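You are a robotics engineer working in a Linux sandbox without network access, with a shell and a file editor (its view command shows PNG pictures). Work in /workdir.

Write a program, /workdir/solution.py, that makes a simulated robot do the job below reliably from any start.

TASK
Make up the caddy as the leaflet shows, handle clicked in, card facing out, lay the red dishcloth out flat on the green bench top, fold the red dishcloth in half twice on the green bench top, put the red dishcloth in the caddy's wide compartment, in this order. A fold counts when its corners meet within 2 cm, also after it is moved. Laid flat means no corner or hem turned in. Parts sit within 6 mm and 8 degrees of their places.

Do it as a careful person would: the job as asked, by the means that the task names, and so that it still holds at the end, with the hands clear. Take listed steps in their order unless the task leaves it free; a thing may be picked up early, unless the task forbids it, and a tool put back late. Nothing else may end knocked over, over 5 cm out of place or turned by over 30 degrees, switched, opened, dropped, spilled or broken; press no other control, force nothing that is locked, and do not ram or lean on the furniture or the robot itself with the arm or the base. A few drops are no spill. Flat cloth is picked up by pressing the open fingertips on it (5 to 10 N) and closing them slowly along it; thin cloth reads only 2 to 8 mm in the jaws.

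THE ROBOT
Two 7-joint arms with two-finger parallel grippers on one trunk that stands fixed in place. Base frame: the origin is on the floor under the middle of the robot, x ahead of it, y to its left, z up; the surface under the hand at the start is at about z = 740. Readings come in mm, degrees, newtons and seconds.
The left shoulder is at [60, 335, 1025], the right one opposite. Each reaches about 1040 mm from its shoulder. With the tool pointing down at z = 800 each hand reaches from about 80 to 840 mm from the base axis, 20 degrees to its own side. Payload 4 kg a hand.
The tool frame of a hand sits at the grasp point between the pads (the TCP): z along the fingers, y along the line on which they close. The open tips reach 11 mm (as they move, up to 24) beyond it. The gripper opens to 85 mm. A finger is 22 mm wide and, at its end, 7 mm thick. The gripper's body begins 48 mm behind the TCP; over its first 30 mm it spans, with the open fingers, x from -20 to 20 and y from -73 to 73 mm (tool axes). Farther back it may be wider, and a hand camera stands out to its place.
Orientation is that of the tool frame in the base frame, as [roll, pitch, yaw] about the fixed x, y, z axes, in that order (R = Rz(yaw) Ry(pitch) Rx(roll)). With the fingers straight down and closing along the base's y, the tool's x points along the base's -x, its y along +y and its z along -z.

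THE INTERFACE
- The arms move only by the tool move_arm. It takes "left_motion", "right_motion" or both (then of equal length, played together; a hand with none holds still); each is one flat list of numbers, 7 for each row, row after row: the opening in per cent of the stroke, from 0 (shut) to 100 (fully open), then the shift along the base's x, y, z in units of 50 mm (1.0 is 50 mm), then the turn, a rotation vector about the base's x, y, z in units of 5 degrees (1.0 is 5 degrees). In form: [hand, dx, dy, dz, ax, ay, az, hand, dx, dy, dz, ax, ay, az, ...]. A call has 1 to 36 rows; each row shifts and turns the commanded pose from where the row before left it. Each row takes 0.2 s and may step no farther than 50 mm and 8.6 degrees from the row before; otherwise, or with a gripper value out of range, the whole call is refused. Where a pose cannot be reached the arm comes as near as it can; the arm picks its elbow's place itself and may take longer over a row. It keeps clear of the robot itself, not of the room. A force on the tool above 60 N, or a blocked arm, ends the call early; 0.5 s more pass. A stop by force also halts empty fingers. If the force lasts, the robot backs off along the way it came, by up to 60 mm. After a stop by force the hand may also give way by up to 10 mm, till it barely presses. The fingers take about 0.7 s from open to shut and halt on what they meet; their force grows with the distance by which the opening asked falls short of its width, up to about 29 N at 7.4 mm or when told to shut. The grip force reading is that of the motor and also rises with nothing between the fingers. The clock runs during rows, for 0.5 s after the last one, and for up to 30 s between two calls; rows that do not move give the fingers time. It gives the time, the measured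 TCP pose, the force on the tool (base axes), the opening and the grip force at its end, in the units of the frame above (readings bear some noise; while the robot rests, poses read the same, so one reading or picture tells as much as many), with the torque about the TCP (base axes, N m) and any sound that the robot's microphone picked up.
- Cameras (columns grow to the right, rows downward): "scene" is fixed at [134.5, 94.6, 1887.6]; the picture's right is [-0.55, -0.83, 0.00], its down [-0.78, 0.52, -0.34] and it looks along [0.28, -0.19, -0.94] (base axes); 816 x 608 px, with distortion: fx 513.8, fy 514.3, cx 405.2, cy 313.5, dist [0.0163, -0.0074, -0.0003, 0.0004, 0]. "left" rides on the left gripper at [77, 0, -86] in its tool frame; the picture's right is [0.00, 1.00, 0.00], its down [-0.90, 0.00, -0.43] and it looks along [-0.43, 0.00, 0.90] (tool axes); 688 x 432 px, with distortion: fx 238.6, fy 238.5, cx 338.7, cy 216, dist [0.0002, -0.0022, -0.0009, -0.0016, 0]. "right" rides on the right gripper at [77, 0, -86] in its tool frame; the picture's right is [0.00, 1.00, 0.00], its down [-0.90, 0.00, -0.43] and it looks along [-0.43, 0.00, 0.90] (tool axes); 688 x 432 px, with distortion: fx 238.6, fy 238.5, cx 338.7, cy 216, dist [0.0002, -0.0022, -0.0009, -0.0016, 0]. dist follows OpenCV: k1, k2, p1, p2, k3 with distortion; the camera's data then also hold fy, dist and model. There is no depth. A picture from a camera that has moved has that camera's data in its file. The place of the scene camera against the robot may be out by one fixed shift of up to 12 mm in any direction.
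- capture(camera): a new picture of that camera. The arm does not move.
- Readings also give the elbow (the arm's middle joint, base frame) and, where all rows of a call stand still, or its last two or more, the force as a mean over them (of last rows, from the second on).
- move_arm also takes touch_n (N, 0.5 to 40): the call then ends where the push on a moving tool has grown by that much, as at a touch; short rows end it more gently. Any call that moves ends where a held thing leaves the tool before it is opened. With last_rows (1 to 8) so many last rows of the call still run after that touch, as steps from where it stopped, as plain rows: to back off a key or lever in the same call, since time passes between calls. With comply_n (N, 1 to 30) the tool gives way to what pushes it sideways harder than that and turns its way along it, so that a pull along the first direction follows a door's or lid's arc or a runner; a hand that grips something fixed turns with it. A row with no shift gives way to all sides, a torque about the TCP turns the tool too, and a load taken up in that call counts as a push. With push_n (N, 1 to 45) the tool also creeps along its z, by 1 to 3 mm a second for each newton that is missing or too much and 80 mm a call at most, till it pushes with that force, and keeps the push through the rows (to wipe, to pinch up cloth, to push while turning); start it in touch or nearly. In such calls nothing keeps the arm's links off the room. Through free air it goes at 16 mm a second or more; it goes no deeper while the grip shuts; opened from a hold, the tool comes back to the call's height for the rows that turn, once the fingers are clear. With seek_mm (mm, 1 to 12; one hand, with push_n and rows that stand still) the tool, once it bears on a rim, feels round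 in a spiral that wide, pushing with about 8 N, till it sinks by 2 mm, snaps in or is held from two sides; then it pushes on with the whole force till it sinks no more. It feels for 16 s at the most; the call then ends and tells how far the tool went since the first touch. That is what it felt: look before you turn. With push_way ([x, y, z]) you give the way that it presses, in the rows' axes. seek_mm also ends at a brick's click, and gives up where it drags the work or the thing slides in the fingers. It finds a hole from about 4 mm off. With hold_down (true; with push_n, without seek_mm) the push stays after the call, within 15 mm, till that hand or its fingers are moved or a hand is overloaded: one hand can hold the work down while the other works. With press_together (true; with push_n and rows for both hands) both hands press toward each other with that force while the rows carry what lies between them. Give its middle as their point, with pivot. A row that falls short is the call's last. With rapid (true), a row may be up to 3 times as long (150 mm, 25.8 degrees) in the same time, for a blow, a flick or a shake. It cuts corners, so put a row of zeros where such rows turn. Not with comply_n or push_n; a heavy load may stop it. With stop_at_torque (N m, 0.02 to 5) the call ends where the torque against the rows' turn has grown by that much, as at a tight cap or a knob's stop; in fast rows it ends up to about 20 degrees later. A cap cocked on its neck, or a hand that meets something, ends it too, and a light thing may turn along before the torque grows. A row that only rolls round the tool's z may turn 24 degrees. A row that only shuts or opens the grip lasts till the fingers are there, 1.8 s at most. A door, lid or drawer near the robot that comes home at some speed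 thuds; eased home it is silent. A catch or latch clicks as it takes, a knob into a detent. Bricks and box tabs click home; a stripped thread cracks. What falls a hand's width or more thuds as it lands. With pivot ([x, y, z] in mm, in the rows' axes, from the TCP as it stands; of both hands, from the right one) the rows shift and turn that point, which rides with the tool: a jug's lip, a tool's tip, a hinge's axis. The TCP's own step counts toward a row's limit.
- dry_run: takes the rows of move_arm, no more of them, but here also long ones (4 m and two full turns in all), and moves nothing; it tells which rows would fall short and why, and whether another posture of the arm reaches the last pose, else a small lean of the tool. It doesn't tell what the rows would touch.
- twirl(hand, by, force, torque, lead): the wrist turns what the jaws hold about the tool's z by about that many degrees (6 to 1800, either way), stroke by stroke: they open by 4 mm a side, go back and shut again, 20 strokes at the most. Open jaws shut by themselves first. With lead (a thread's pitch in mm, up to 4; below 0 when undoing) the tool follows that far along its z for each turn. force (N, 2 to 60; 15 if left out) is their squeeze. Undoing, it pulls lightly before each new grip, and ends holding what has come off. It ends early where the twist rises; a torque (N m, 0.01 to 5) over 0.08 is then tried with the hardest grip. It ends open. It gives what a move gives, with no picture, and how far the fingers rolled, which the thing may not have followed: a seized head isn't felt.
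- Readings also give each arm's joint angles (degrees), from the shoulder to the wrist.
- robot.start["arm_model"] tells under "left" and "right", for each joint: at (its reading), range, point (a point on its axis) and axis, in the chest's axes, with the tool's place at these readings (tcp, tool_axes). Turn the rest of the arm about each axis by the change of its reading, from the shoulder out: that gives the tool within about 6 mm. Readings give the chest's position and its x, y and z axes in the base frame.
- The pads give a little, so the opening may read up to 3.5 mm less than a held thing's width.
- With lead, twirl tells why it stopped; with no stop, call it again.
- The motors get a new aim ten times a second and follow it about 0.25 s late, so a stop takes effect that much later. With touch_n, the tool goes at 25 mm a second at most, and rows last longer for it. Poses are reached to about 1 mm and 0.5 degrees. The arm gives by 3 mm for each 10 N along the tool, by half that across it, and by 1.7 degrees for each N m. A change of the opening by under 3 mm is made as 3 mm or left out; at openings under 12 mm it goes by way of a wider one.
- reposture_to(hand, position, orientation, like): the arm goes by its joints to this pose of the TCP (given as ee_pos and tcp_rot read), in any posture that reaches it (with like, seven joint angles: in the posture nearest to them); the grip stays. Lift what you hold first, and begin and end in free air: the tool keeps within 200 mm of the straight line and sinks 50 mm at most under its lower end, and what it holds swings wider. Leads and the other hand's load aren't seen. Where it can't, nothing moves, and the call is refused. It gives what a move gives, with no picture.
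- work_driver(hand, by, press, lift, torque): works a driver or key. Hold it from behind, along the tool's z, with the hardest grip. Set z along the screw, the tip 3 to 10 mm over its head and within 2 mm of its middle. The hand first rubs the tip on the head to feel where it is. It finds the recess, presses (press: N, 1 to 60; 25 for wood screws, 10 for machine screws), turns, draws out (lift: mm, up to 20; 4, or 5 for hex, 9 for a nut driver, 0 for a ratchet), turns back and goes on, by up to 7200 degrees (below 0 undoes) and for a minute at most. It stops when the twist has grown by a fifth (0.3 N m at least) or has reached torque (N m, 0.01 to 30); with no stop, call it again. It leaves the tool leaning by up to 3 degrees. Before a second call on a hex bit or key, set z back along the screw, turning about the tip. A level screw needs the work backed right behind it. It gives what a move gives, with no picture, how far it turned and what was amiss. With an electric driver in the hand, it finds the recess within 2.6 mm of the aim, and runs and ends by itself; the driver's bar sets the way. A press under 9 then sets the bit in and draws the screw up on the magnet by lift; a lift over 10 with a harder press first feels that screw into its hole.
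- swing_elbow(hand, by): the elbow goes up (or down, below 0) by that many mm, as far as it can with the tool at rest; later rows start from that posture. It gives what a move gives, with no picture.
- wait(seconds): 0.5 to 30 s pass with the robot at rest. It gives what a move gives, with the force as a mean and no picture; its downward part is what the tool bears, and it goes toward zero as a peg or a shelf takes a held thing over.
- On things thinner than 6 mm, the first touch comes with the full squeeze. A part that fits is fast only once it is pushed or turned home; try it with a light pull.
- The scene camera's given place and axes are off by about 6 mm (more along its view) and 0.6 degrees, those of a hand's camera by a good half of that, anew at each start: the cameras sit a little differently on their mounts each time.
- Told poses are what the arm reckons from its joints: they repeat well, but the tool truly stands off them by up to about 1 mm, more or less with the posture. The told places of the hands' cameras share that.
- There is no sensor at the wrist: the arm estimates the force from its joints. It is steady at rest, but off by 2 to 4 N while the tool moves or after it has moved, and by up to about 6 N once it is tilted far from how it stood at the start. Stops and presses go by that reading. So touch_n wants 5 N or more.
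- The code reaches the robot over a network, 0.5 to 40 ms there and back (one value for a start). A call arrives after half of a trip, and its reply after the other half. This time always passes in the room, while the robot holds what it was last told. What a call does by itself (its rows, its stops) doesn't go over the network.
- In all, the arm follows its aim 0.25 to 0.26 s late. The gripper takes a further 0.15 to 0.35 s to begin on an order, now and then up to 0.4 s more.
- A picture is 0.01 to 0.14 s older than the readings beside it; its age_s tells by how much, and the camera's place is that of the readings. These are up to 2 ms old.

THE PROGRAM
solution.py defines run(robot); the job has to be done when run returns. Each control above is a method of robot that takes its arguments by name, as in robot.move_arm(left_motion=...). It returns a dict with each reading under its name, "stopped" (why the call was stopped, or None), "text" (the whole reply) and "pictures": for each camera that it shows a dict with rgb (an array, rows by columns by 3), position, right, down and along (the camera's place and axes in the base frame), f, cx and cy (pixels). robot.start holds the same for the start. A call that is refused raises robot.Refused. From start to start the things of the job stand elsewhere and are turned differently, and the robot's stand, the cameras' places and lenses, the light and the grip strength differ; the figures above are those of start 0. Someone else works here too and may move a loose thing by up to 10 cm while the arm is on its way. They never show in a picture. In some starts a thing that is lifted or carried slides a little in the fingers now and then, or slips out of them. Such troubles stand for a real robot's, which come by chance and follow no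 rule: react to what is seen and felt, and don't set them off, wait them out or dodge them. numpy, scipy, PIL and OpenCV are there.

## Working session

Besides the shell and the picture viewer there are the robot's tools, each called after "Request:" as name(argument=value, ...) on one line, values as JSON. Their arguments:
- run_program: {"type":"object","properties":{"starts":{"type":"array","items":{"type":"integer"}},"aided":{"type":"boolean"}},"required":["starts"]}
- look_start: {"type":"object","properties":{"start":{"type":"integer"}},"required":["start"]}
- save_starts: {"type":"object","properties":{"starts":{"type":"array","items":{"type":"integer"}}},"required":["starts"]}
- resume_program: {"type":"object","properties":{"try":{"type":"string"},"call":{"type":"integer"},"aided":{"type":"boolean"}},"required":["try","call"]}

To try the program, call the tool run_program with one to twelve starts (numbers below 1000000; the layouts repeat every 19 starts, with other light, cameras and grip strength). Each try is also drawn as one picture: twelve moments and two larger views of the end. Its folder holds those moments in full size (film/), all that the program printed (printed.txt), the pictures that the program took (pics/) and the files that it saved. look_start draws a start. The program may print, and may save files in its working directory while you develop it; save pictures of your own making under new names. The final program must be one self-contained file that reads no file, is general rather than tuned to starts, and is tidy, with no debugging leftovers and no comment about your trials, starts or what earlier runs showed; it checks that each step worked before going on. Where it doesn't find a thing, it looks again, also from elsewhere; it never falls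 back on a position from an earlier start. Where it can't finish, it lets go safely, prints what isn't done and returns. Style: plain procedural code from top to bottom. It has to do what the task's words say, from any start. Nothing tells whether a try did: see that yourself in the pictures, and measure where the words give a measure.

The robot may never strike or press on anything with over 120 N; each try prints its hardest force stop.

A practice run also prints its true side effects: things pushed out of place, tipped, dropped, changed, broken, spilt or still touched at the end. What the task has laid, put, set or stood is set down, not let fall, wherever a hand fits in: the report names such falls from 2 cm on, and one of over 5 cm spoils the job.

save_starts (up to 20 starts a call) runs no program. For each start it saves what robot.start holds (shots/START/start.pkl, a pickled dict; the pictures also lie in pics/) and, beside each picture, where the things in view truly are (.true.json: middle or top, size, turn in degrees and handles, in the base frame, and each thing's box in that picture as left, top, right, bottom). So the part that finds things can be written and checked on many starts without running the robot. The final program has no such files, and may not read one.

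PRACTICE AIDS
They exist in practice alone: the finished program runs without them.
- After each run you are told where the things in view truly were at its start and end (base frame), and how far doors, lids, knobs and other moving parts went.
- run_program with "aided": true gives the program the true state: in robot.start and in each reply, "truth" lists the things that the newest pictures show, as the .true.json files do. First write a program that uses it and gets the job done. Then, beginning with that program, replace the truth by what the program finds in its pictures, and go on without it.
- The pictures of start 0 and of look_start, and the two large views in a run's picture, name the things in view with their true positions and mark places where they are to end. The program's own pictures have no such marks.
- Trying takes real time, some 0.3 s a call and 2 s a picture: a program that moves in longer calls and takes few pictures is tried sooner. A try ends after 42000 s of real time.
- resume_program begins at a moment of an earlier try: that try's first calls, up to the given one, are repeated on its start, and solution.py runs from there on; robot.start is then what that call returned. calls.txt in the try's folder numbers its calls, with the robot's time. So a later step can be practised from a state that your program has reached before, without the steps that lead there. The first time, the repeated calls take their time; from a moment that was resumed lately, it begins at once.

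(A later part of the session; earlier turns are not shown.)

```bash
cd /workdir && cat src/c_camera.py src/d_see_parts.py
```

```text
# ---------------------------------------------------------------- cameras

def take(camera):
    """A new picture, with the camera's place and axes corrected for how it sits on its mount."""
    picture = dict(state["robot"].capture(camera=camera)["pictures"][camera])
    picture["position"] = np.asarray(picture["position"], float)
    picture["axes"] = np.stack([picture[k] for k in ("right", "down", "along")], 1)
    picture["free rows"] = FINGER_ROW - 35 * (camera in state["holds"])
    picture["calibrated"] = state["mount"][camera].any()
    return remounted(picture, state["mount"][camera])


def remounted(picture, mount):
    """The picture with its camera shifted and turned in its own axes."""
    axes = picture["axes"]
    return {**picture, "position": picture["position"] + axes @ mount[:3], "axes": axes @ turn_matrix(mount[3:])}


def project(picture, points):
    """Pixels of points in the base frame; what lies behind the camera falls far outside."""
    local = (np.asarray(points, float) - picture["position"]) @ picture["axes"]
    depth = np.maximum(local[..., 2], 1e-3)
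    x, y = np.clip(local[..., 0] / depth, -3, 3), np.clip(local[..., 1] / depth, -3, 3)
    k1, k2, p1, p2, k3 = picture["dist"]
    r2 = np.minimum(x * x + y * y, 4.0)
    gain = 1 + r2 * (k1 + r2 * (k2 + r2 * k3))
    u = picture["cx"] + picture["f"] * (x * gain + 2 * p1 * x * y + p2 * (r2 + 2 * x * x))
    v = picture["cy"] + picture["fy"] * (y * gain + p1 * (r2 + 2 * y * y) + 2 * p2 * x * y)
    return np.stack([u, v], -1)


def plan_view(picture, image, middle, half, z, step=1.0, unseen=0.0):
    """An image laid onto a level plane; rows run along y and columns along x."""
    ticks = np.arange(-half, half + step / 2, step)
    x, y = np.meshgrid(middle[0] + ticks, middle[1] + ticks)
    uv = project(picture, np.stack([x, y, np.full_like(x, z)], -1)).astype(np.float32)
    return cv2.remap(image, uv[..., 0], uv[..., 1], cv2.INTER_LINEAR, borderValue=unseen)


def view_pose(hand, target, z, yaw):
    """The pose at a height from which a point shows amid the part of the picture that the fingers leave free."""
    p = pose(target, z, nearest_yaw(hand, target, yaw, 360))
    for _ in range(6):
        p = within_reach(hand, pose(p, z, p[3]))
        camera, sight = p[:3] + tool_axes(p) @ CAMERA_IN_TOOL, tool_axes(p) @ SIGHT_IN_TOOL
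        p[:2] += (target - camera - sight * (target[2] - camera[2]) / sight[2])[:2]
    return p


def look(hand, target, z, yaw):
    go_to(hand, view_pose(hand, np.asarray(target, float), z, yaw))
    return take(hand)


# ---------------------------------------------------------------- seeing rigid things

def on(place, xy):
    """A point or points of a thing's own frame on the bench; a place is x, y and yaw."""
    xy = np.asarray(xy, float)
    return place[:2] + xy[..., :1] * heading(place[2]) + xy[..., 1:2] * heading(place[2] + 90)


def edge(start, end, outward, drop, spacing=7.0):
    """Samples of a straight edge: point, tangent, outward way, and the height of the side below it."""
    start, end = np.array(start, float), np.array(end, float)
    count = max(2, int(np.linalg.norm(end - start) / spacing))
    return [[*point, *unit(end - start), *outward, drop] for point in np.linspace(start, end, count)]


def box(half_x, half_y, z, drop, corner=3.0):
    ends = [edge((s * half_x, corner - half_y, z), (s * half_x, half_y - corner, z), (s, 0, 0), drop, min(7, half_y / 3))
            for s in (-1, 1)]
    sides = [edge((corner - half_x, s * half_y, z), (half_x - corner, s * half_y, z), (0, s, 0), drop) for s in (-1, 1)]
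    return sum(ends + sides, [])


def ring(x, y, z, radius, drop, outward=1):
    ways = [heading(angle) for angle in range(0, 360, 15)]
    return [[x + radius * w[0], y + radius * w[1], z, *left_of(w), 0, *(outward * w), 0, drop] for w in ways]


def outline_of(name):
    """A thing's edges over its foot, the colour that sets it off, and the contrast to be expected."""
    if name == "caddy":
        edges = [e for e in box(154.3, 104.5, 40, 40, 14) if not (abs(e[0] - 50) < 42 and e[7] > 0)]
        edges += edge((18, 135.2, 36), (82, 135.2, 36), (0, 1, 0), 36, 4)
        for s in (-1, 1):
            edges += edge((50 + s * 36, 114, 36), (50 + s * 36, 131, 36), (s, 0, 0), 36, 4)
        return np.array([e for e in edges if e[0] > -48 or "insert" not in state]), "teal", 0.25
    if name == "insert":
        edges = box(40, 98, 30, 30) + sum((ring(HOLE_X, y, 30, r, 2, -1) for y, r in HOLES.values()), [])
        return np.array(edges), "white", 0.4
    if name == "handle":
        edges = edge((-3, -52, 130), (-3, 52, 130), (0, 0, 1), 0)
        for s in (-1, 1):
            edges += edge((0, s * 91.5, 40), (0, s * 91.5, 80), (0, s, 0), 0, 4)
            edges += edge((-3, s * 60.3, 94), (-3, s * 60.3, 122), (0, s, 0), 0, 4)
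            edges += edge((-3, s * 66, 85), (-3, s * 86, 85), (0, 0, 1), 0)
        return np.array(edges), "teal", 0.3
    if name == "card":
        ends = [edge((x, 0, 38), (x, 0, 50), (np.sign(x), 0, 0), 0, 3) for x in (-45, 45)]
        return np.array(sum(ends, []) + edge((-42, 0, 55), (42, 0, 55), (0, 0, 1), 0)), "pale", 0.2
    edges, colour, contrast = {"brush": (ring(0, 0, 45, 21.5, 3), "wood", 0.1),
                               "tub": (ring(0, 0, 99, 23.5, 20), "white", 0.4),
                               "bottle": (ring(0, 0, 128, 12.3, 10), "white", 0.5),
                               "pad": (box(31, 10, 49, 20), "green", 0.25),
                               "fallen pad": (box(31, 25, 20, 20), "green", 0.25)}[name]
    return np.array(edges), colour, contrast


def colour_map(picture, colour):
    """How much each pixel has of a colour, measured against the brightness round it."""
    rgb = cv2.GaussianBlur(picture["rgb"].astype(np.float32), (0, 0), 0.7)
    return rgb @ np.float32(COLOURS[colour]) / (cv2.GaussianBlur(rgb.mean(2), (0, 0), 8) + 10)


def frame_of(place, foot):
    """The axes and the foot point of a thing; the place of a propped thing goes on with its rise, pitch and roll."""
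    x, y, yaw, rise, pitch, roll = np.pad(place, (0, 6 - len(place)))
    return turn_matrix([0, 0, yaw]) @ turn_matrix([roll, -pitch, 0]), np.array([x, y, foot + rise])


def placed(edges, place, foot):
    """The points, tangents and outward ways of edges in the base frame."""
    axes, origin = frame_of(place, foot)
    return edges[:, :3] @ axes.T + origin, edges[:, 3:6] @ axes.T, edges[:, 6:9] @ axes.T


def apart(place, other_place):
    return np.linalg.norm(place[:2] - other_place[:2])


def search(picture, name, foot, near, radius, turn):
    """The place, within a radius and a turn of another, at which a thing's outline shows best."""
    edges, colour, contrast = outline_of(name)
    image = colour_map(picture, colour)[:picture["free rows"] + 10]
    size = np.linalg.norm(edges[:, :2], axis=1).max()
    step = 4.0 if size > 150 else 1.5
    margin, count = int(size / step) + 4, 2 * int(radius / step) + 1
    half = (margin + count // 2) * step
    plans, best = {}, (-1.0, near[:3])

    def window(point):
        z = round(point[2])
        if z not in plans:
            plans[z] = plan_view(picture, image, near, half, z, step, np.nan)
        j, i = margin + np.round(point[:2] / step).astype(int)
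        return plans[z][i:i + count, j:j + count]

    for yaw in near[2] + np.linspace(-turn, turn, 2 * int(np.radians(turn) * size / step / 2) + 1):
        points, _, outward = placed(edges[::1 + len(edges) // 80], [0, 0, yaw], foot)
        steps = [window(p - 1.6 * step * w) - window(p + 1.6 * step * w) for p, w in zip(points, outward)]
        score = np.nan_to_num(np.clip(np.array(steps) / contrast, -1, 1)).mean(0)
        i, j = np.unravel_index(score.argmax(), score.shape)
        if score[i, j] > best[0]:
            best = score[i, j], np.array([*(near[:2] + step * (np.array([j, i]) - count // 2)), yaw])
    return best[1]


def find_edges(picture, image, edges, place, foot, reach, contrast):
    """For the edges that the camera sees free: which they are, their normals, and the pixels where they lie."""
    points, tangent, outward = placed(edges, place, foot)
    pixels = project(picture, points)
    normal = (project(picture, points + tangent) - pixels)[:, ::-1] * [1, -1]
    normal *= np.sign(np.sum(normal * (project(picture, points + outward) - pixels), 1))[:, None]
    normal /= np.linalg.norm(normal, axis=1)[:, None] + 1e-9
    to_camera = picture["position"] - points
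    free = edges[:, 9] * np.sum(to_camera * outward, 1) < 0.6 * to_camera[:, 2]
    free &= (np.abs(pixels[:, 0] - picture["cx"]) < 330) & (pixels[:, 1] > 5) & (pixels[:, 1] < picture["free rows"])
    ticks = np.arange(-reach - 1, reach + 1.1, 0.25)
    lines = (pixels[:, None] + ticks[:, None] * normal[:, None]).astype(np.float32)
    profile = cv2.remap(image, lines[..., 0], lines[..., 1], cv2.INTER_CUBIC)
    fall, ticks = profile[:, :-8] - profile[:, 8:], ticks[4:-4]
    peak = fall.argmax(1)
    weights = np.clip(fall - 0.7 * fall.max(1)[:, None], 1e-9, None) * (np.abs(ticks - ticks[peak, None]) < 2)
    seen = free & (fall.max(1) > 0.3 * contrast) & (peak > 0) & (peak < len(ticks) - 1)
    offset = weights @ ticks / weights.sum(1)
    return seen, normal[seen], (pixels + offset[:, None] * normal)[seen], free


def fit(pictures, name, foot, place, calibrate=False):
    """Fits a thing's outline to pictures: its place, the share of agreeing edges on its worst axis, and the camera's mount."""
    edges, colour, contrast = outline_of(name)
    images = [colour_map(picture, colour) for picture in pictures]
    count = len(place)
    leeway = np.array([200, 200, 50, 10, 15, 8][:count] + [1.0] + ([3, 3, 3, 0.2, 0.2, 0.2] if calibrate else []))
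    change = np.zeros(len(leeway))

    def views(change):
        return [remounted(picture, change[-6:]) if calibrate else picture for picture in pictures]

    def misses(change):
        points = placed(edges, place + change[:count], foot)[0]
        return np.concatenate([np.sum((project(view, points[seen]) - pixels) * normal, 1) + change[count]
                               for view, (seen, normal, pixels, _) in zip(views(change), found)])

    for reach in (9, 6, 3, 2) if len(leeway) > 4 else (5, 3, 2):
        found = [find_edges(view, image, edges, place + change[:count], foot, reach, contrast)
                 for view, image in zip(views(change), images)]
        change = least_squares(lambda c: np.append(misses(c), c / leeway), change, loss="soft_l1", f_scale=0.3).x
    facing = np.abs(edges[:, 6:9])
    agreeing = (np.abs(misses(change)) < 1) @ np.concatenate([facing[f[0]] for f in found])
    due = np.maximum(sum(f[3] @ facing for f in found), facing.sum(0) / 4)
    return place + change[:count], min(agreeing[due > 0] / due[due > 0]), change[count + 1:]


def spot(picture, name, foot, near, radius, turn):
    """A thing's place in a picture, or None where it does not show well; of two likely places, the nearer counts."""
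    turn = 0 if name in HOLES else turn
    fits = [fit([picture], name, foot, search(picture, name, foot, near, *leeway), not picture["calibrated"])
            for leeway in ((15, min(turn, 6)), (radius, turn))]
    place, share, _ = max(fits, key=lambda found: found[1] - apart(found[0], near) / 1000)
    if name == "insert" and picture["calibrated"]:
        fits = [fit([picture], name, foot, np.append(place, [pitch * 0.7, pitch, 0])) for pitch in (0, 15)]
        propped, agreement, _ = max(fits, key=lambda found: found[1])
        print("propped", propped, "%.2f %.2f" % (agreement, share))  #D
        if agreement > share:
            place, share = propped if np.linalg.norm(propped[4:]) > 5 else place, agreement
    print("spot", name, place, "%.2f" % share, ERR(name, place))  #D
    if name in HOLES:
        place[2] = near[2]
    return place if share > 0.55 else None


def caddy_unmoved():
    """Whether those edges of the caddy that the left hand has in view are where they were."""
    edges, colour, contrast = outline_of("caddy")
    picture = take("left")
    seen, _, _, free = find_edges(picture, colour_map(picture, colour), edges, state["caddy"], BENCH_Z, 3, contrast)
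    print("unmoved", seen.sum(), free.sum())  #D
    return seen.sum() > 0.4 * free.sum() + 2


def locate(hand, name, foot, near):
    """Finds a thing from above, with a held part kept high; where it does not show, from higher up and other sides."""
    aim, turn, z = VIEWS[name]
    z = max(z, here(hand)[2]) if hand in state["holds"] else z
    height = foot + outline_of(name)[0][:, 2].mean()
    views = [(0, 0, 100, 15), (0, 90, 170, 60), (-45, 60, 170, 90), (45, 60, 170, 90)]
    for _ in range(6):
        swing, rise, radius, leeway = views[0]
        picture = look(hand, [*on(near, aim), height], z + rise, near[2] + turn + swing)
        place = spot(picture, name, foot, near, radius, leeway)
        if place is None:
            views = views[1:] + views[:1]
        elif rise or apart(place, near) > 25:
            near, views = place, sorted(views, key=lambda view: view[1])
        else:
            return place
    raise Trouble(f"the {name} is not to be seen")


def calibrate(hand, caddy):
    """Finds how a hand's camera sits on its mount, and the caddy's place, from five views of its rim."""
    views = [((0, 100), 960, 180), ((0, -60), 1000, 180), ((0, -10), 930, 90), ((0, 60), 960, 10), ((50, 90), 910, 110)]
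    for _ in range(3):
        pictures = [look(hand, [*(caddy[:2] + shift), BENCH_Z + 40], z, 180 + SIDE_OF[hand] * (yaw - 180))
                    for shift, z, yaw in views]
        place, share, mount = fit(pictures, "caddy", BENCH_Z, caddy, calibrate=True)
        print("calibrate", hand, place, "%.2f" % share, mount, ERR("caddy", place))  #D
        if share > 0.7:
            state["mount"][hand] = mount
            return place
        caddy = locate(hand, "caddy", BENCH_Z, caddy)
    raise Trouble("the caddy is not to be seen")


def bench_corner(picture):
    """The bench top's front right corner, a finger's breadth inside of where its green begins."""
    def first_rise(slope):
        return np.flatnonzero(slope > 0.4 * slope.max())[0] + 15

    red, green, blue = np.moveaxis(picture["rgb"].astype(np.float32) + 20, 2, 0)
    middle, half = np.array([400, -400]), 400
    plan = plan_view(picture, np.log(green * green / (red * blue)), middle, half, BENCH_Z)
    along_y, along_x = np.gradient(cv2.GaussianBlur(np.clip(plan, 0, 0.25), (0, 0), 4))
    front = 170 + first_rise(np.median(along_x[400:750, 170:450], 0))
    return middle - half + [front, 100 + first_rise(np.median(along_y[100:500, front + 20:front + 250], 1))]
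```

```bash
cd /workdir && cat src/e_assembly.py
```

```text
# ---------------------------------------------------------------- moving the caddy

def survey(hand, name, foot, near, turn):
    """Finds a large thing from high above its side of the bench; gives its place and the picture."""
    for shift in ((0, 0), (50, 0), (-40, 80), (0, -100)):
        picture = look(hand, [*(near[:2] + shift), BENCH_Z], 1080, 180)
        place = spot(picture, name, foot, near, 220, turn)
        if place is not None:
            return place, picture
    raise Trouble(f"the {name} is not to be seen")


def slide_caddy(path, hold):
    """Slides the caddy over the bench top with the right hand, from the first place of a path to its last."""
    point, z, wide = hold
    steps = [p for a, b in zip(path, path[1:]) for p in np.linspace(a, b, 2 + int(abs(b[2] - a[2]) / 10))]
    turn = min(range(-810, 811, 180),
               key=lambda t: max(abs(p[2] + t - easy_yaw("right", on(p, point))) for p in steps))
    poses = [pose(on(p, point), z + 2, p[2] + turn) for p in steps]
    set_opening("right", min(85, wide + 25))
    go_to("right", shifted(poses[0], dz=42), 950)
    move("right", shifted(poses[0], dz=-2), touch_n=10)
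    grip("right", 0)
    print("caddy grip", width("right"), here("right") - poses[0])  #D
    if abs(width("right") - wide) < 4:
        with suppress(Setback):
            move("right", *poses, speed=120, turn=30)
        move("right", shifted(here("right"), dz=-2))
    grip("right", min(85, wide + 25))
    move("right", shifted(here("right"), dz=50))
    travel("right", at_height(here("right"), 950))


def bring_caddy(goal, hold, turn_at=None):
    """Brings the caddy to a place, turning it clear of the cloth and with its pocket away from the robot."""
    for _ in range(4):
        caddy = state["caddy"] = locate("right", "caddy", BENCH_Z, state["caddy"])
        caddy[2] = wrap(caddy[2] + 90) - 90
        if apart(goal, caddy) < 15 and abs(goal[2] - caddy[2]) < 4:
            return
        turning = turn_at is not None and abs(goal[2] - caddy[2]) > 10
        detour = [np.append(turn_at, caddy[2]), np.append(turn_at, goal[2])] if turning else []
        slide_caddy([caddy, *detour, goal], hold)
        state["caddy"] = goal
    raise Trouble("the caddy could not be moved")


def heap_edge(picture):
    """How far to the right the cloth reaches."""
    cloth = see_cloth(picture, [state["front"] + 230, 30])
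    if cloth is None:
        raise Trouble("the dishcloth is not to be seen")
    print("heap", cloth["outline"].min(0), cloth["outline"].max(0))  #D
    state["cloth"] = cloth["middle"]
    return cloth["outline"][:, 1].min()


def set_caddy_beside_cloth(edge, yaw, hold):
    """Stands the caddy at a yaw just clear of the cloth, where the left arm reaches it; gives the cloth's edge."""
    front = state["front"]
    for _ in range(3):
        turn_at = [front + 155, min(state["caddy"][1] - 40, edge - 215)]
        bring_caddy(np.array([front + 150, edge - 180, yaw]), hold, turn_at)
        edge = heap_edge(look("right", [front + 220, edge - 130, BENCH_Z], 1080, 180))
        if edge - state["caddy"][1] > 160:
            rest("right")
            return edge
    raise Trouble("the dishcloth does not come clear of the caddy")


# ---------------------------------------------------------------- making up the caddy

def hold_pose(name, place, foot, lean):
    """The left hand's pose when it holds a part that stands at a place."""
    part = PARTS[name]
    axes, origin = frame_of(place, foot)
    tips = origin + axes @ part["tips"]
    yaw = nearest_yaw("left", tips, place[2] + part["turn"], 360, easy_yaw("left", tips))
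    p = pose(tips, tips[2], yaw, -lean * heading(yaw) - np.degrees(axes[:2, 2]))
    p[:3] -= TIP * tool_axes(p)[:, 2]
    return p


def look_at_seat(name):
    """Finds anew what takes a part: the insert for the round things, the caddy for the rest."""
    base = "insert" if name in HOLES else "caddy"
    state[base] = locate("left", base, CADDY_Z if name in HOLES else BENCH_Z, state[base])


def home_of(name):
    """A part's place in the caddy and the height of its foot."""
    base, home = state["insert" if name in HOLES else "caddy"], PARTS[name]["home"]
    return np.append(on(base, home), base[2]), CADDY_Z + home[2]


def lean_for(name, place):
    """The lean of the grip that suits the arm both where the part stands and over its place in the caddy."""
    def strain(lean):
        near = stretch_of("left", hold_pose(name, place, TRAY_Z, lean))
        far = stretch_of("left", shifted(hold_pose(name, *home_of(name), lean), dz=60))
        return abs(lean - PARTS[name]["lean"]) + 5 * max(0, 252 - near) + max(0, far - 688)
    return min(range(-30, 36), key=strain)


def carry_height(name):
    return CLEAR_Z + PARTS[name]["tips"][2] + TIP


def let_go_of(name):
    grip("left", PARTS[name]["width"] + 14)
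    move("left", shifted(here("left"), dz=35), speed=80)
    travel("left", at_height(here("left"), 940))


def pick_up(name, p):
    """Grips a part and lifts it clear; tells whether it is in the jaws."""
    wide = PARTS[name]["width"]
    set_opening("left", min(85, wide + 22))
    go_to("left", shifted(p, dz=35))
    move("left", p, touch_n=8)
    grip("left", 0)
    print("grip", name, width("left"), here("left") - p)  #D
    if abs(width("left") - wide) > 4 or width("left") < 0.3 or here("left")[2] > p[2] + 6:
        grip("left", min(85, wide + 22))
        travel("left", at_height(here("left"), 940))
        return False
    state["holds"]["left"] = wide / 3
    move("left", shifted(p, dz=35), speed=60)
    travel("left", at_height(p, carry_height(name)))
    return True


def carry_to_seat(name, lean):
    """Carries a held part over its seat, keeping well in from the bench's edge; gives the pose in which it sits."""
    start, end = here("left"), at_height(hold_pose(name, *home_of(name), lean), carry_height(name))
    stations = [start + share * (end - start) for share in (0.2, 0.8)]
    travel("left", *[shifted(p, max(0, state["front"] + 130 - p[0]) * AHEAD) for p in stations], end)
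    if not caddy_unmoved():
        state["caddy"] = locate("left", "caddy", BENCH_Z, state["caddy"])
        if name in HOLES:
            look_at_seat(name)
    return hold_pose(name, *home_of(name), lean)


def lower_into_seat(name, p):
    """Lowers a held part into its seat, feeling round for it where it meets the rim; tells whether it went in."""
    depth = PARTS[name]["depth"]
    go_to("left", shifted(p, dz=depth + 25), carry_height(name))
    if name in HOLES:
        shifts = [d * heading(p[3] + angle) for d, angle in ((0, 0), (2, 0), (2, 180), (2, 90), (2, 270), (4, 0), (4, 180))]
    else:
        way = heading(p[3] + (0 if name in ("insert", "pad") else 90))
        shifts = [d * way for d in ((0, 2) if name == "insert" else (0, 1.5, -1.5, 3, -3))]
    for shift in shifts:
        aim = shifted(p, shift)
        move("left", shifted(aim, dz=depth + 12), speed=60)
        move("left", shifted(aim, dz=-3), speed=15, touch_n=6)
        print("seat", name, here("left") - p, force("left"), TRUE(name))  #D
        if here("left")[2] < p[2] + depth - 12:
            return True
        move("left", at_height(here("left"), p[2] + depth + 12), speed=60)
    return False


def click_in():
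    """Pushes the handle down, harder each time, until its catches are heard to take."""
    for _ in range(4):
        if not state["clicked"]:
            move("left", shifted(here("left"), dz=-10), speed=10, touch_n=12)
            print("push", here("left"), force("left"), state["clicked"])  #D
    return state["clicked"]


def set_back(name, p):
    go_to("left", shifted(p, dz=45), carry_height(name))
    move("left", shifted(p, dz=-2), speed=20, touch_n=6)
    let_go_of(name)


def fell_into_seat(name, lean):
    """Whether a part that has left the fingers was already so deep in its seat that it can only have gone home."""
    offset = here("left") - hold_pose(name, *home_of(name), lean)
    return name != "handle" and np.linalg.norm(offset[:2]) < 6 and offset[2] < PARTS[name]["depth"] - 10


def stand_pad_up(place):
    """Takes the pad back to the tray if it has fallen on its side, and stands it up there; gives where it stands."""
    stand = np.append(on(state["tray"], (-50, 0)), 0)
    for _ in range(5):
        near = np.append(here("left")[:2], 0)
        lying = spot(look("left", [*near[:2], BENCH_Z], 1080, 180), "fallen pad", BENCH_Z + 3, near, 280, 90)
        if lying is None:
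            break
        lying[2] = wrap(lying[2], 180)
        on_tray = apart(lying, stand) < 30 and abs(lying[2]) < 20
        lying = locate("left", "fallen pad", TRAY_Z if on_tray else BENCH_Z, lying)
        if on_tray:
            way = heading(lying[2] + 90)
            source = pose(lying[:2] - 23 * way, TRAY_Z + 26, lying[2] + 270, 45 * way)
            goal, place = pose(stand[:2] + 15 * LEFTWARD, TRAY_Z + 48, 270, -45 * LEFTWARD), stand
        else:
            source = within_reach("left", pose(lying, BENCH_Z + 27, nearest_yaw("left", lying, lying[2] + 90)))
            goal = pose(stand, TRAY_Z + 27, nearest_yaw("left", stand, 90))
        state["taken"] = "pad", goal
        with suppress(Slipped):
            if pick_up("pad", source):
                set_back("pad", goal)
    return place.copy()


def install(name):
    """Takes a part from the tray to its place; one that slips or will not go in is found and gripped anew."""
    print("=====", name)  #D
    x, y, turn = PARTS[name]["tray"]
    place = np.append(on(state["tray"], (x, y)), state["tray"][2] + turn)
    for _ in range(6):
        look_at_seat(name)
        place = locate("left", name, TRAY_Z, place)
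        lean = lean_for(name, place)
        source = hold_pose(name, place, TRAY_Z, lean)
        state.update(clicked=False, taken=(name, source))
        try:
            if not pick_up(name, source):
                continue
            if not lower_into_seat(name, carry_to_seat(name, lean)) or (name == "handle" and not click_in()):
                set_back(name, source)
                continue
        except Slipped:
            print("SLIPPED", here("left"), TRUE(name))  #D
            if not fell_into_seat(name, lean):
                place = place[:3] + (here("left") - source)[[0, 1, 3]]
                grip("left", PARTS[name]["width"] + 14)
                place = stand_pad_up(place) if name == "pad" else place
                continue
        let_go_of(name)
        print("home", name, "lean", lean, TRUE(name))  #D
        if name != "insert":
            return
        home, foot = home_of(name)
        place = state["insert"] = locate("left", name, foot, home)
        if apart(place, home) < 6 and len(place) == 3:
            return
    raise Trouble(f"the {name} does not go into its place")


def survey_bench():
    """Finds the tray, the caddy, the bench's edges and the cloth; gives how far to the right the cloth reaches."""
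    for hand in HANDS:
        ready_arm(hand)
    state["tray"], _ = survey("left", "insert", TRAY_Z, np.array([470.0, 380.0, 0.0]), 40)
    caddy, picture = survey("right", "caddy", BENCH_Z, np.array([480.0, -230.0, 0.0]), 180)
    state["caddy"] = calibrate("right", caddy)
    picture = remounted(picture, state["mount"]["right"])
    state["front"], state["right end"] = bench_corner(picture)
    print("bench", state["front"], state["right end"])  #D
    return heap_edge(picture)


def park_caddy():
    """Stands the caddy at the right end of the bench and notes the room that is then free for the cloth."""
    rest("left")
    bring_caddy(np.array([state["front"] + 165, max(state["right end"] + 130, -460), 0]), BY_POCKET)
    state["tray edge"] = on(state["tray"], [(95, -110), (-195, -110)])[:, 1].min()
    state["middle"] = np.array([state["front"] + 180, (state["tray edge"] + state["caddy"][1] + 135) / 2])


def make_up_caddy():
    edge = set_caddy_beside_cloth(survey_bench(), -90, BY_CHANNEL)
    state["caddy"] = calibrate("left", state["caddy"])
    for name in PARTS:
        if name == "pad":
            rest("left")
            set_caddy_beside_cloth(edge, 0, BY_POCKET)
        install(name)
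    park_caddy()
```

```bash
cd /workdir && cat src/f_see_cloth.py
```

```text
# ---------------------------------------------------------------- seeing the cloth

def disc(radius):
    return cv2.getStructuringElement(cv2.MORPH_ELLIPSE, (2 * radius + 1, 2 * radius + 1))


def cloth_colours(picture):
    """Each pixel's redness against the bench, and whether it belongs to the cloth."""
    rgb = cv2.GaussianBlur(picture["rgb"].astype(np.float32), (0, 0), 0.7) + 4
    redness = np.log(rgb[..., 0] / rgb[..., 1])
    blueness = np.log(rgb[..., 2] / rgb[..., 1])
    bench = (redness < -0.03) & (redness > -0.4) & (rgb[..., 1] > 60)
    bench_red, bench_blue = (np.median(c[bench]) if bench.any() else 0.0 for c in (redness, blueness))
    redness, blueness = redness - bench_red, blueness - bench_blue
    red = (redness > 0.6) & (blueness > -0.2 * redness + 0.02) & (rgb[..., 0] > 50)
    red = cv2.morphologyEx(red.astype(np.uint8), cv2.MORPH_OPEN, disc(1))
    pale = (redness > 0.18) & (blueness > -0.06 - 0.3 * redness) & (rgb[..., 0] > 60)
    mask = (red > 0) | (pale & (cv2.dilate(red, disc(14)) > 0))
    return redness, mask.astype(np.float32)


def see_cloth(picture, middle, z=BENCH_Z + 2, half=320):
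    """The cloth from above: its outline, its whole red checks and those of its own corners that lie clear."""
    redness, mask = (plan_view(picture, image, middle, half, z) for image in cloth_colours(picture))
    mask = cv2.morphologyEx((mask > 0.5).astype(np.uint8), cv2.MORPH_CLOSE, disc(6))
    found = cv2.findContours(cv2.morphologyEx(mask, cv2.MORPH_OPEN, disc(1)), cv2.RETR_EXTERNAL, cv2.CHAIN_APPROX_NONE)[0]
    if not found or max(map(cv2.contourArea, found)) < 2500:
        return None
    contour = max(found, key=cv2.contourArea)
    mask = cv2.fillPoly(np.zeros_like(mask), [contour], 1)
    origin = np.asarray(middle[:2], float) - half
    cloth = {"outline": contour[::-1, 0] + origin, "mask": mask, "redness": redness, "origin": origin,
             "area": float(mask.sum()), "middle": np.argwhere(mask).mean(0)[::-1] + origin}
    red = (redness > np.mean(np.percentile(redness[mask > 0], [15, 70]))) & (mask > 0)
    red = cv2.morphologyEx(red.astype(np.uint8), cv2.MORPH_OPEN, disc(2))
    quads = [quad_of(c[:, 0] + origin) for c in cv2.findContours(red, cv2.RETR_EXTERNAL, cv2.CHAIN_APPROX_NONE)[0]]
    cloth["checks"] = [quad for quad in quads if quad is not None]
    corners = [corner for quad in cloth["checks"] for corner in own_corners(cloth, quad)]
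    cloth["corners"] = sorted((c for c in corners if c["flaw"] < 13 and in_view(picture, c["tip"] - 10 * c["inward"])),
                              key=lambda corner: corner["flaw"])
    cloth["whole"] = in_view(picture, cloth["middle"] + 1.06 * (cloth["outline"] - cloth["middle"]))
    cloth["all corners"] = corners  #D
    return cloth


def in_view(picture, points):
    points = np.atleast_2d(points)
    column, line = project(picture, np.column_stack([points, np.full(len(points), BENCH_Z)])).T
    return bool(np.all((np.abs(column - picture["cx"]) < 325) & (line > 4) & (line < picture["free rows"] + 4)))


def fit_line(points):
    middle = points.mean(0)
    return middle, np.linalg.svd(points - middle, full_matrices=False)[2][0]


def crossing(line, other_line):
    (a, way_a), (b, way_b) = line, other_line
    return a + way_a * np.linalg.lstsq(np.stack([way_a, -way_b], 1), b - a, rcond=None)[0][0]


def quad_of(points):
    """The four corners of a red patch, anticlockwise, if it is a whole check."""
    middle, size, turn = cv2.minAreaRect(points.astype(np.float32))
    if min(size) < 0.7 * CHECK or max(size) > 1.35 * CHECK:
        return None
    bearing = np.degrees(np.arctan2(*(points - middle).T[::-1]))
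    sides = [points[np.abs(wrap(bearing - turn - 90 * k)) < 33] for k in range(4)]
    if min(map(len, sides)) < 5:
        return None
    lines = [fit_line(side) for side in sides]
    quad = np.array([crossing(lines[k - 1], lines[k]) for k in range(4)])
    stray = [abs(cv2.pointPolygonTest(quad.astype(np.float32), tuple(p), True)) for p in points[::4]]
    return quad if np.mean(stray) < 1.3 else None


def read_at(cloth, name, points):
    """The values of one of the cloth's maps at places on the bench."""
    at = np.clip(np.round(points - cloth["origin"]).astype(int), 0, len(cloth[name]) - 1)
    return cloth[name][at[..., 1], at[..., 0]]


def own_corners(cloth, quad):
    """The corners of a check at which the cloth ends on two sides, just as the weave's pattern does."""
    beyond = np.arange(0.5, 24)
    ends = []
    for k in range(4):
        a, b = quad[k - 1], quad[k]
        outward = unit(a + b - quad[k - 2] - quad[k - 3])
        cover = read_at(cloth, "mask", np.linspace(a, b, 12)[1:-1, None] + beyond[:, None] * outward)
        ends.append(min(((cover != (beyond < hem + 1)).sum(1).mean(), hem) for hem in (1.0, STRIPE)))
    corners = []
    for k in range(4):
        (miss_a, hem_a), (miss_b, hem_b) = ends[k], ends[(k + 1) % 4]
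        edges = [quad[k - 1] - quad[k], quad[(k + 1) % 4] - quad[k]]
        ways = [unit(edge) for edge in edges]
        flaw = miss_a + miss_b + 12 * abs(ways[0] @ ways[1]) + sum(abs(np.linalg.norm(e) - CHECK) for e in edges) / 2
        if max(miss_a, miss_b) < 5:
            corners.append({"tip": quad[k] - hem_b * ways[0] - hem_a * ways[1], "ways": ways, "flaw": flaw,
                            "inward": unit(ways[0] + ways[1]), "pale": [hem_a == STRIPE, hem_b == STRIPE]})
    return corners


def tip_of(cloth, way=None):
    """The outline's outermost point, along a way if one is given, and the way from it into the cloth."""
    offsets = cloth["outline"] - cloth["middle"]
    tip = cloth["outline"][np.argmax(np.linalg.norm(offsets, axis=1) if way is None else offsets @ way)]
    points = np.argwhere(cloth["mask"])[:, ::-1] + cloth["origin"] - tip
    return {"tip": tip, "inward": unit(points[np.linalg.norm(points, axis=1) < 70].mean(0))}


def free_hem(cloth, corner):
    """Of the two hems at a corner the one that lies free farther: that length, its way, and the way into the cloth."""
    hems = []
    for way, into in (corner["ways"], corner["ways"][::-1]):
        line = corner["tip"] + np.arange(20, 140)[:, None] * way
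        free = read_at(cloth, "mask", line + 8 * into) > read_at(cloth, "mask", line - 8 * into)
        hems.append((20 + np.argmin(np.append(free, False)), way, into))
    return max(hems, key=lambda hem: hem[0])


def border_of(cloth):
    """The outline at every millimetre: its points, their ways along, and how well these agree with the weave."""
    points = gaussian_filter(cloth["outline"], (2, 0), mode="wrap")
    travelled = np.cumsum(np.linalg.norm(points - np.roll(points, 1, 0), axis=1))
    points = np.stack([np.interp(np.arange(travelled[-1]), travelled, axis) for axis in points.T], 1)
    ways = np.array([unit(step) for step in np.roll(points, -14, 0) - np.roll(points, 14, 0)])
    along_y, along_x = np.gradient(cv2.GaussianBlur(cloth["redness"], (0, 0), 1.5))
    slope = (along_x + 1j * along_y) * cv2.erode(cloth["mask"], disc(6))
    cloth["weave"] = gaussian_filter(slope ** 4 / (np.abs(slope) ** 2 + 1e-9), 12) / (gaussian_filter(np.abs(slope) ** 2, 12) + 1e-9)
    weave = read_at(cloth, "weave", points + 18 * left_of(ways.T).T)
    return points, ways, (weave / (ways @ [1, 1j]) ** 4).real


def hems_of(cloth):
    """The long, smooth pieces of the outline that run with the weave, each with a pinch near either end."""
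    points, ways, agreement = border_of(cloth)
    bend = 1 - np.sum(np.roll(ways, 14, 0) * np.roll(ways, -14, 0), 1)
    bend = gaussian_filter(bend, 3, mode="wrap")
    breaks = np.flatnonzero((bend > 0.42) & (bend > np.roll(bend, 1)) & (bend >= np.roll(bend, -1)))
    hems = []
    for first, last in zip(breaks, np.roll(breaks, -1)):
        piece = (first + np.arange((last - first - 1) % len(points) + 2)) % len(points)
        gains = np.where(np.minimum(np.arange(len(piece)), np.arange(len(piece))[::-1]) < 16, 0.2, agreement[piece] - 0.05)
        total = np.cumsum(gains)
        end = np.argmax(total - np.minimum.accumulate(total))
        piece = piece[np.argmin(total[:end + 1]):end + 1]
        if not 150 < len(piece) < 1.15 * SIDE or agreement[piece].mean() < 0.25:
            continue
        pinches = [pinch_by_hem(cloth, points[piece[::sign]], sign) for sign in (1, -1)]
        if None not in pinches and np.linalg.norm(pinches[0]["place"] - pinches[1]["place"]) > 112:
            hems.append({"pinches": pinches, "into": left_of(unit(points[piece[-1]] - points[piece[0]])),
                         "length": min(len(piece) + 8, SIDE) - sum(pinch["inset"] for pinch in pinches),
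                         "worth": len(piece) * (0.6 + 0.5 * agreement[piece].mean()) + 35 * sum(p["corner"] for p in pinches)})
    return hems


def pinch_by_hem(cloth, run, sign):
    """The first place along a piece of outline where both fingers stand on the cloth and leave a flap outside."""
    for corner in cloth["corners"]:
        if np.linalg.norm(corner["tip"] - run[0]) < 22:
            into, along = sorted(corner["ways"], key=lambda way: way @ (run[60] - run[10]))
            into = unit(into + sign * left_of(unit(run[80] - run[10])))
            return {"place": corner["tip"] + 15 * along + 39 * into, "into": into, "inset": 15, "corner": True}
    for inset in range(15, 70, 3):
        along = unit(run[inset + 45] - run[max(inset - 15, 12)])
        into = sign * left_of(along)
        soles = run[inset] + np.arange(14, 68)[:, None, None] * into + np.array([-12, 0, 12])[:, None] * along
        if read_at(cloth, "mask", soles).all():
            return {"place": run[inset] + 39 * into, "into": into, "inset": inset, "corner": False}
    return None


def place_by_corner(cloth, corner):
    """A place to pinch near a corner, and the way along which the fingers close there."""
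    _, along, into = free_hem(cloth, corner) if "ways" in corner else (0, corner["inward"], np.zeros(2))
    return corner["tip"] + 39 * along + 15 * into, along


def place_on_top(cloth):
    """A place on the flat top of folded cloth, towards its near right corner, and the way of the weave there."""
    quad = min(cloth["checks"], key=np.sum)
    inward = cloth["middle"] - quad.mean(0)
    along = max((unit(side) for side in quad - np.roll(quad, 1, 0)), key=lambda way: way @ (inward + 30 * AHEAD))
    return quad.mean(0) + 22 * along, along


def place_by_tail(cloth, tip):
    """A place at the outline a hand's breadth from a tip, on the side that looks most like a hem, and the way along."""
    points, ways, agreement = border_of(cloth)
    sides = [(np.argmin(np.linalg.norm(points - tip, axis=1)) + sign * np.arange(50, 111)) % len(points) for sign in (1, -1)]
    k = max(sides, key=lambda side: agreement[side].mean() + ways[side[8]] @ ways[side[-8]])[30]
    return points[k] + 15 * left_of(ways[k]), ways[k]


def lies_flat(cloth):
    """Whether all checks show whole and all four corners lie clear, a side's length from each other."""
    tips = np.array([corner["tip"] for corner in cloth["corners"]]).reshape(-1, 2)
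    sides = [np.linalg.norm(a - b) for k, a in enumerate(tips) for b in tips[:k]]
    errors = [np.abs(np.linalg.norm(quad - np.roll(quad, 1, 0), axis=1) - CHECK).max() for quad in cloth["checks"]]
    print("flat?", np.sort(sides), len(errors), max(errors, default=0)); TC()  #D
    return len(tips) == 4 and min(sides) > SIDE - 14 and len(errors) == 36 and max(errors) < 9


def rectangle_of(cloth, towards):
    """The rectangle round the cloth: its middle, its axis nearest to a way, its length along and across that."""
    middle, size, turn = cv2.minAreaRect(cloth["outline"].astype(np.float32))
    quarters = int(round(wrap(angle_of(towards) - turn) / 90))
    return np.array(middle), heading(turn + 90 * quarters), np.roll(size, quarters)


def is_pack(cloth):
    """Whether the cloth lies folded small, rather than crumpled or spread."""
    return len(cloth["checks"]) > 4 and 0.84 * rectangle_of(cloth, AHEAD)[2].prod() < cloth["area"] < 0.34 * SIDE ** 2


def section(cloth, point, way):
    """The cloth along a line: the distances from the point at which it lies, and its redness there."""
    ticks = np.arange(-220, 221)
    band = point + ticks[:, None, None] * way + np.arange(-7, 8)[:, None] * left_of(way)
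    inside = np.flatnonzero(read_at(cloth, "mask", band).mean(1) > 0.5)
    if len(inside) < 60:
        raise Setback("the dishcloth does not lie as expected")
    span = slice(inside[0], inside[-1] + 1)
    return ticks[span], read_at(cloth, "redness", band).mean(1)[span]


def half_way(cloth, point, way):
    """The weave's middle on a line across the cloth; it borders the fourth stripe from the pale hem."""
    ticks, redness = section(cloth, point, way)
    sign = 1 if redness[3:9].mean() < redness[-9:-3].mean() else -1
    near = np.abs(ticks - ticks.mean() - sign * STRIPE / 2) < 22
    paleness = np.clip((redness[near].max() + redness[near].min()) / 2 - redness[near], 0, None)
    return point + way * (np.average(ticks[near], weights=paleness) - sign * STRIPE / 2)


def fold_line(cloth, way):
    """The two ends, right and left, of the line on which the cloth folds in half along a way."""
    middle, way, size = rectangle_of(cloth, way)
    right, left = (half_way(cloth, middle + side * (size[1] / 2 - 28) * left_of(way), way) for side in (-1, 1))
    ticks, _ = section(cloth, (right + left) / 2, unit(left - right))
    return [(right + left) / 2 + end * unit(left - right) for end in (ticks[0] + 1, ticks[-1] - 1)]


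def jut_of(cloth):
    """How far the lower layers reach out beyond the top one at the near right corner, going by the top one's stripes."""
    middle, way, _ = rectangle_of(cloth, AHEAD)
    ways = np.array([way, left_of(way)])
    offsets = (cloth["outline"] - middle) @ ways.T
    corner = middle + offsets[(offsets < 0).all(1)].min(0) @ ways
    ticks = np.arange(85)[:, None]
    patch = read_at(cloth, "redness", corner + ticks[:, None] * ways[0] + ticks * ways[1])
    juts = []
    for lines in (patch[:, 15:65], patch[15:65].T):
        redness = gaussian_filter(np.median(lines, 1), 3)
        stripe = 36 + redness[36:].argmin()
        pale_hem = stripe > 50 and redness[stripe - 47] < (redness[stripe] + redness[stripe - 24]) / 2
        juts.append(max(0, stripe - CHECK - STRIPE / 2 - pale_hem * STRIPE))
    print("juts", juts)  #D
    return np.hypot(*juts)
```

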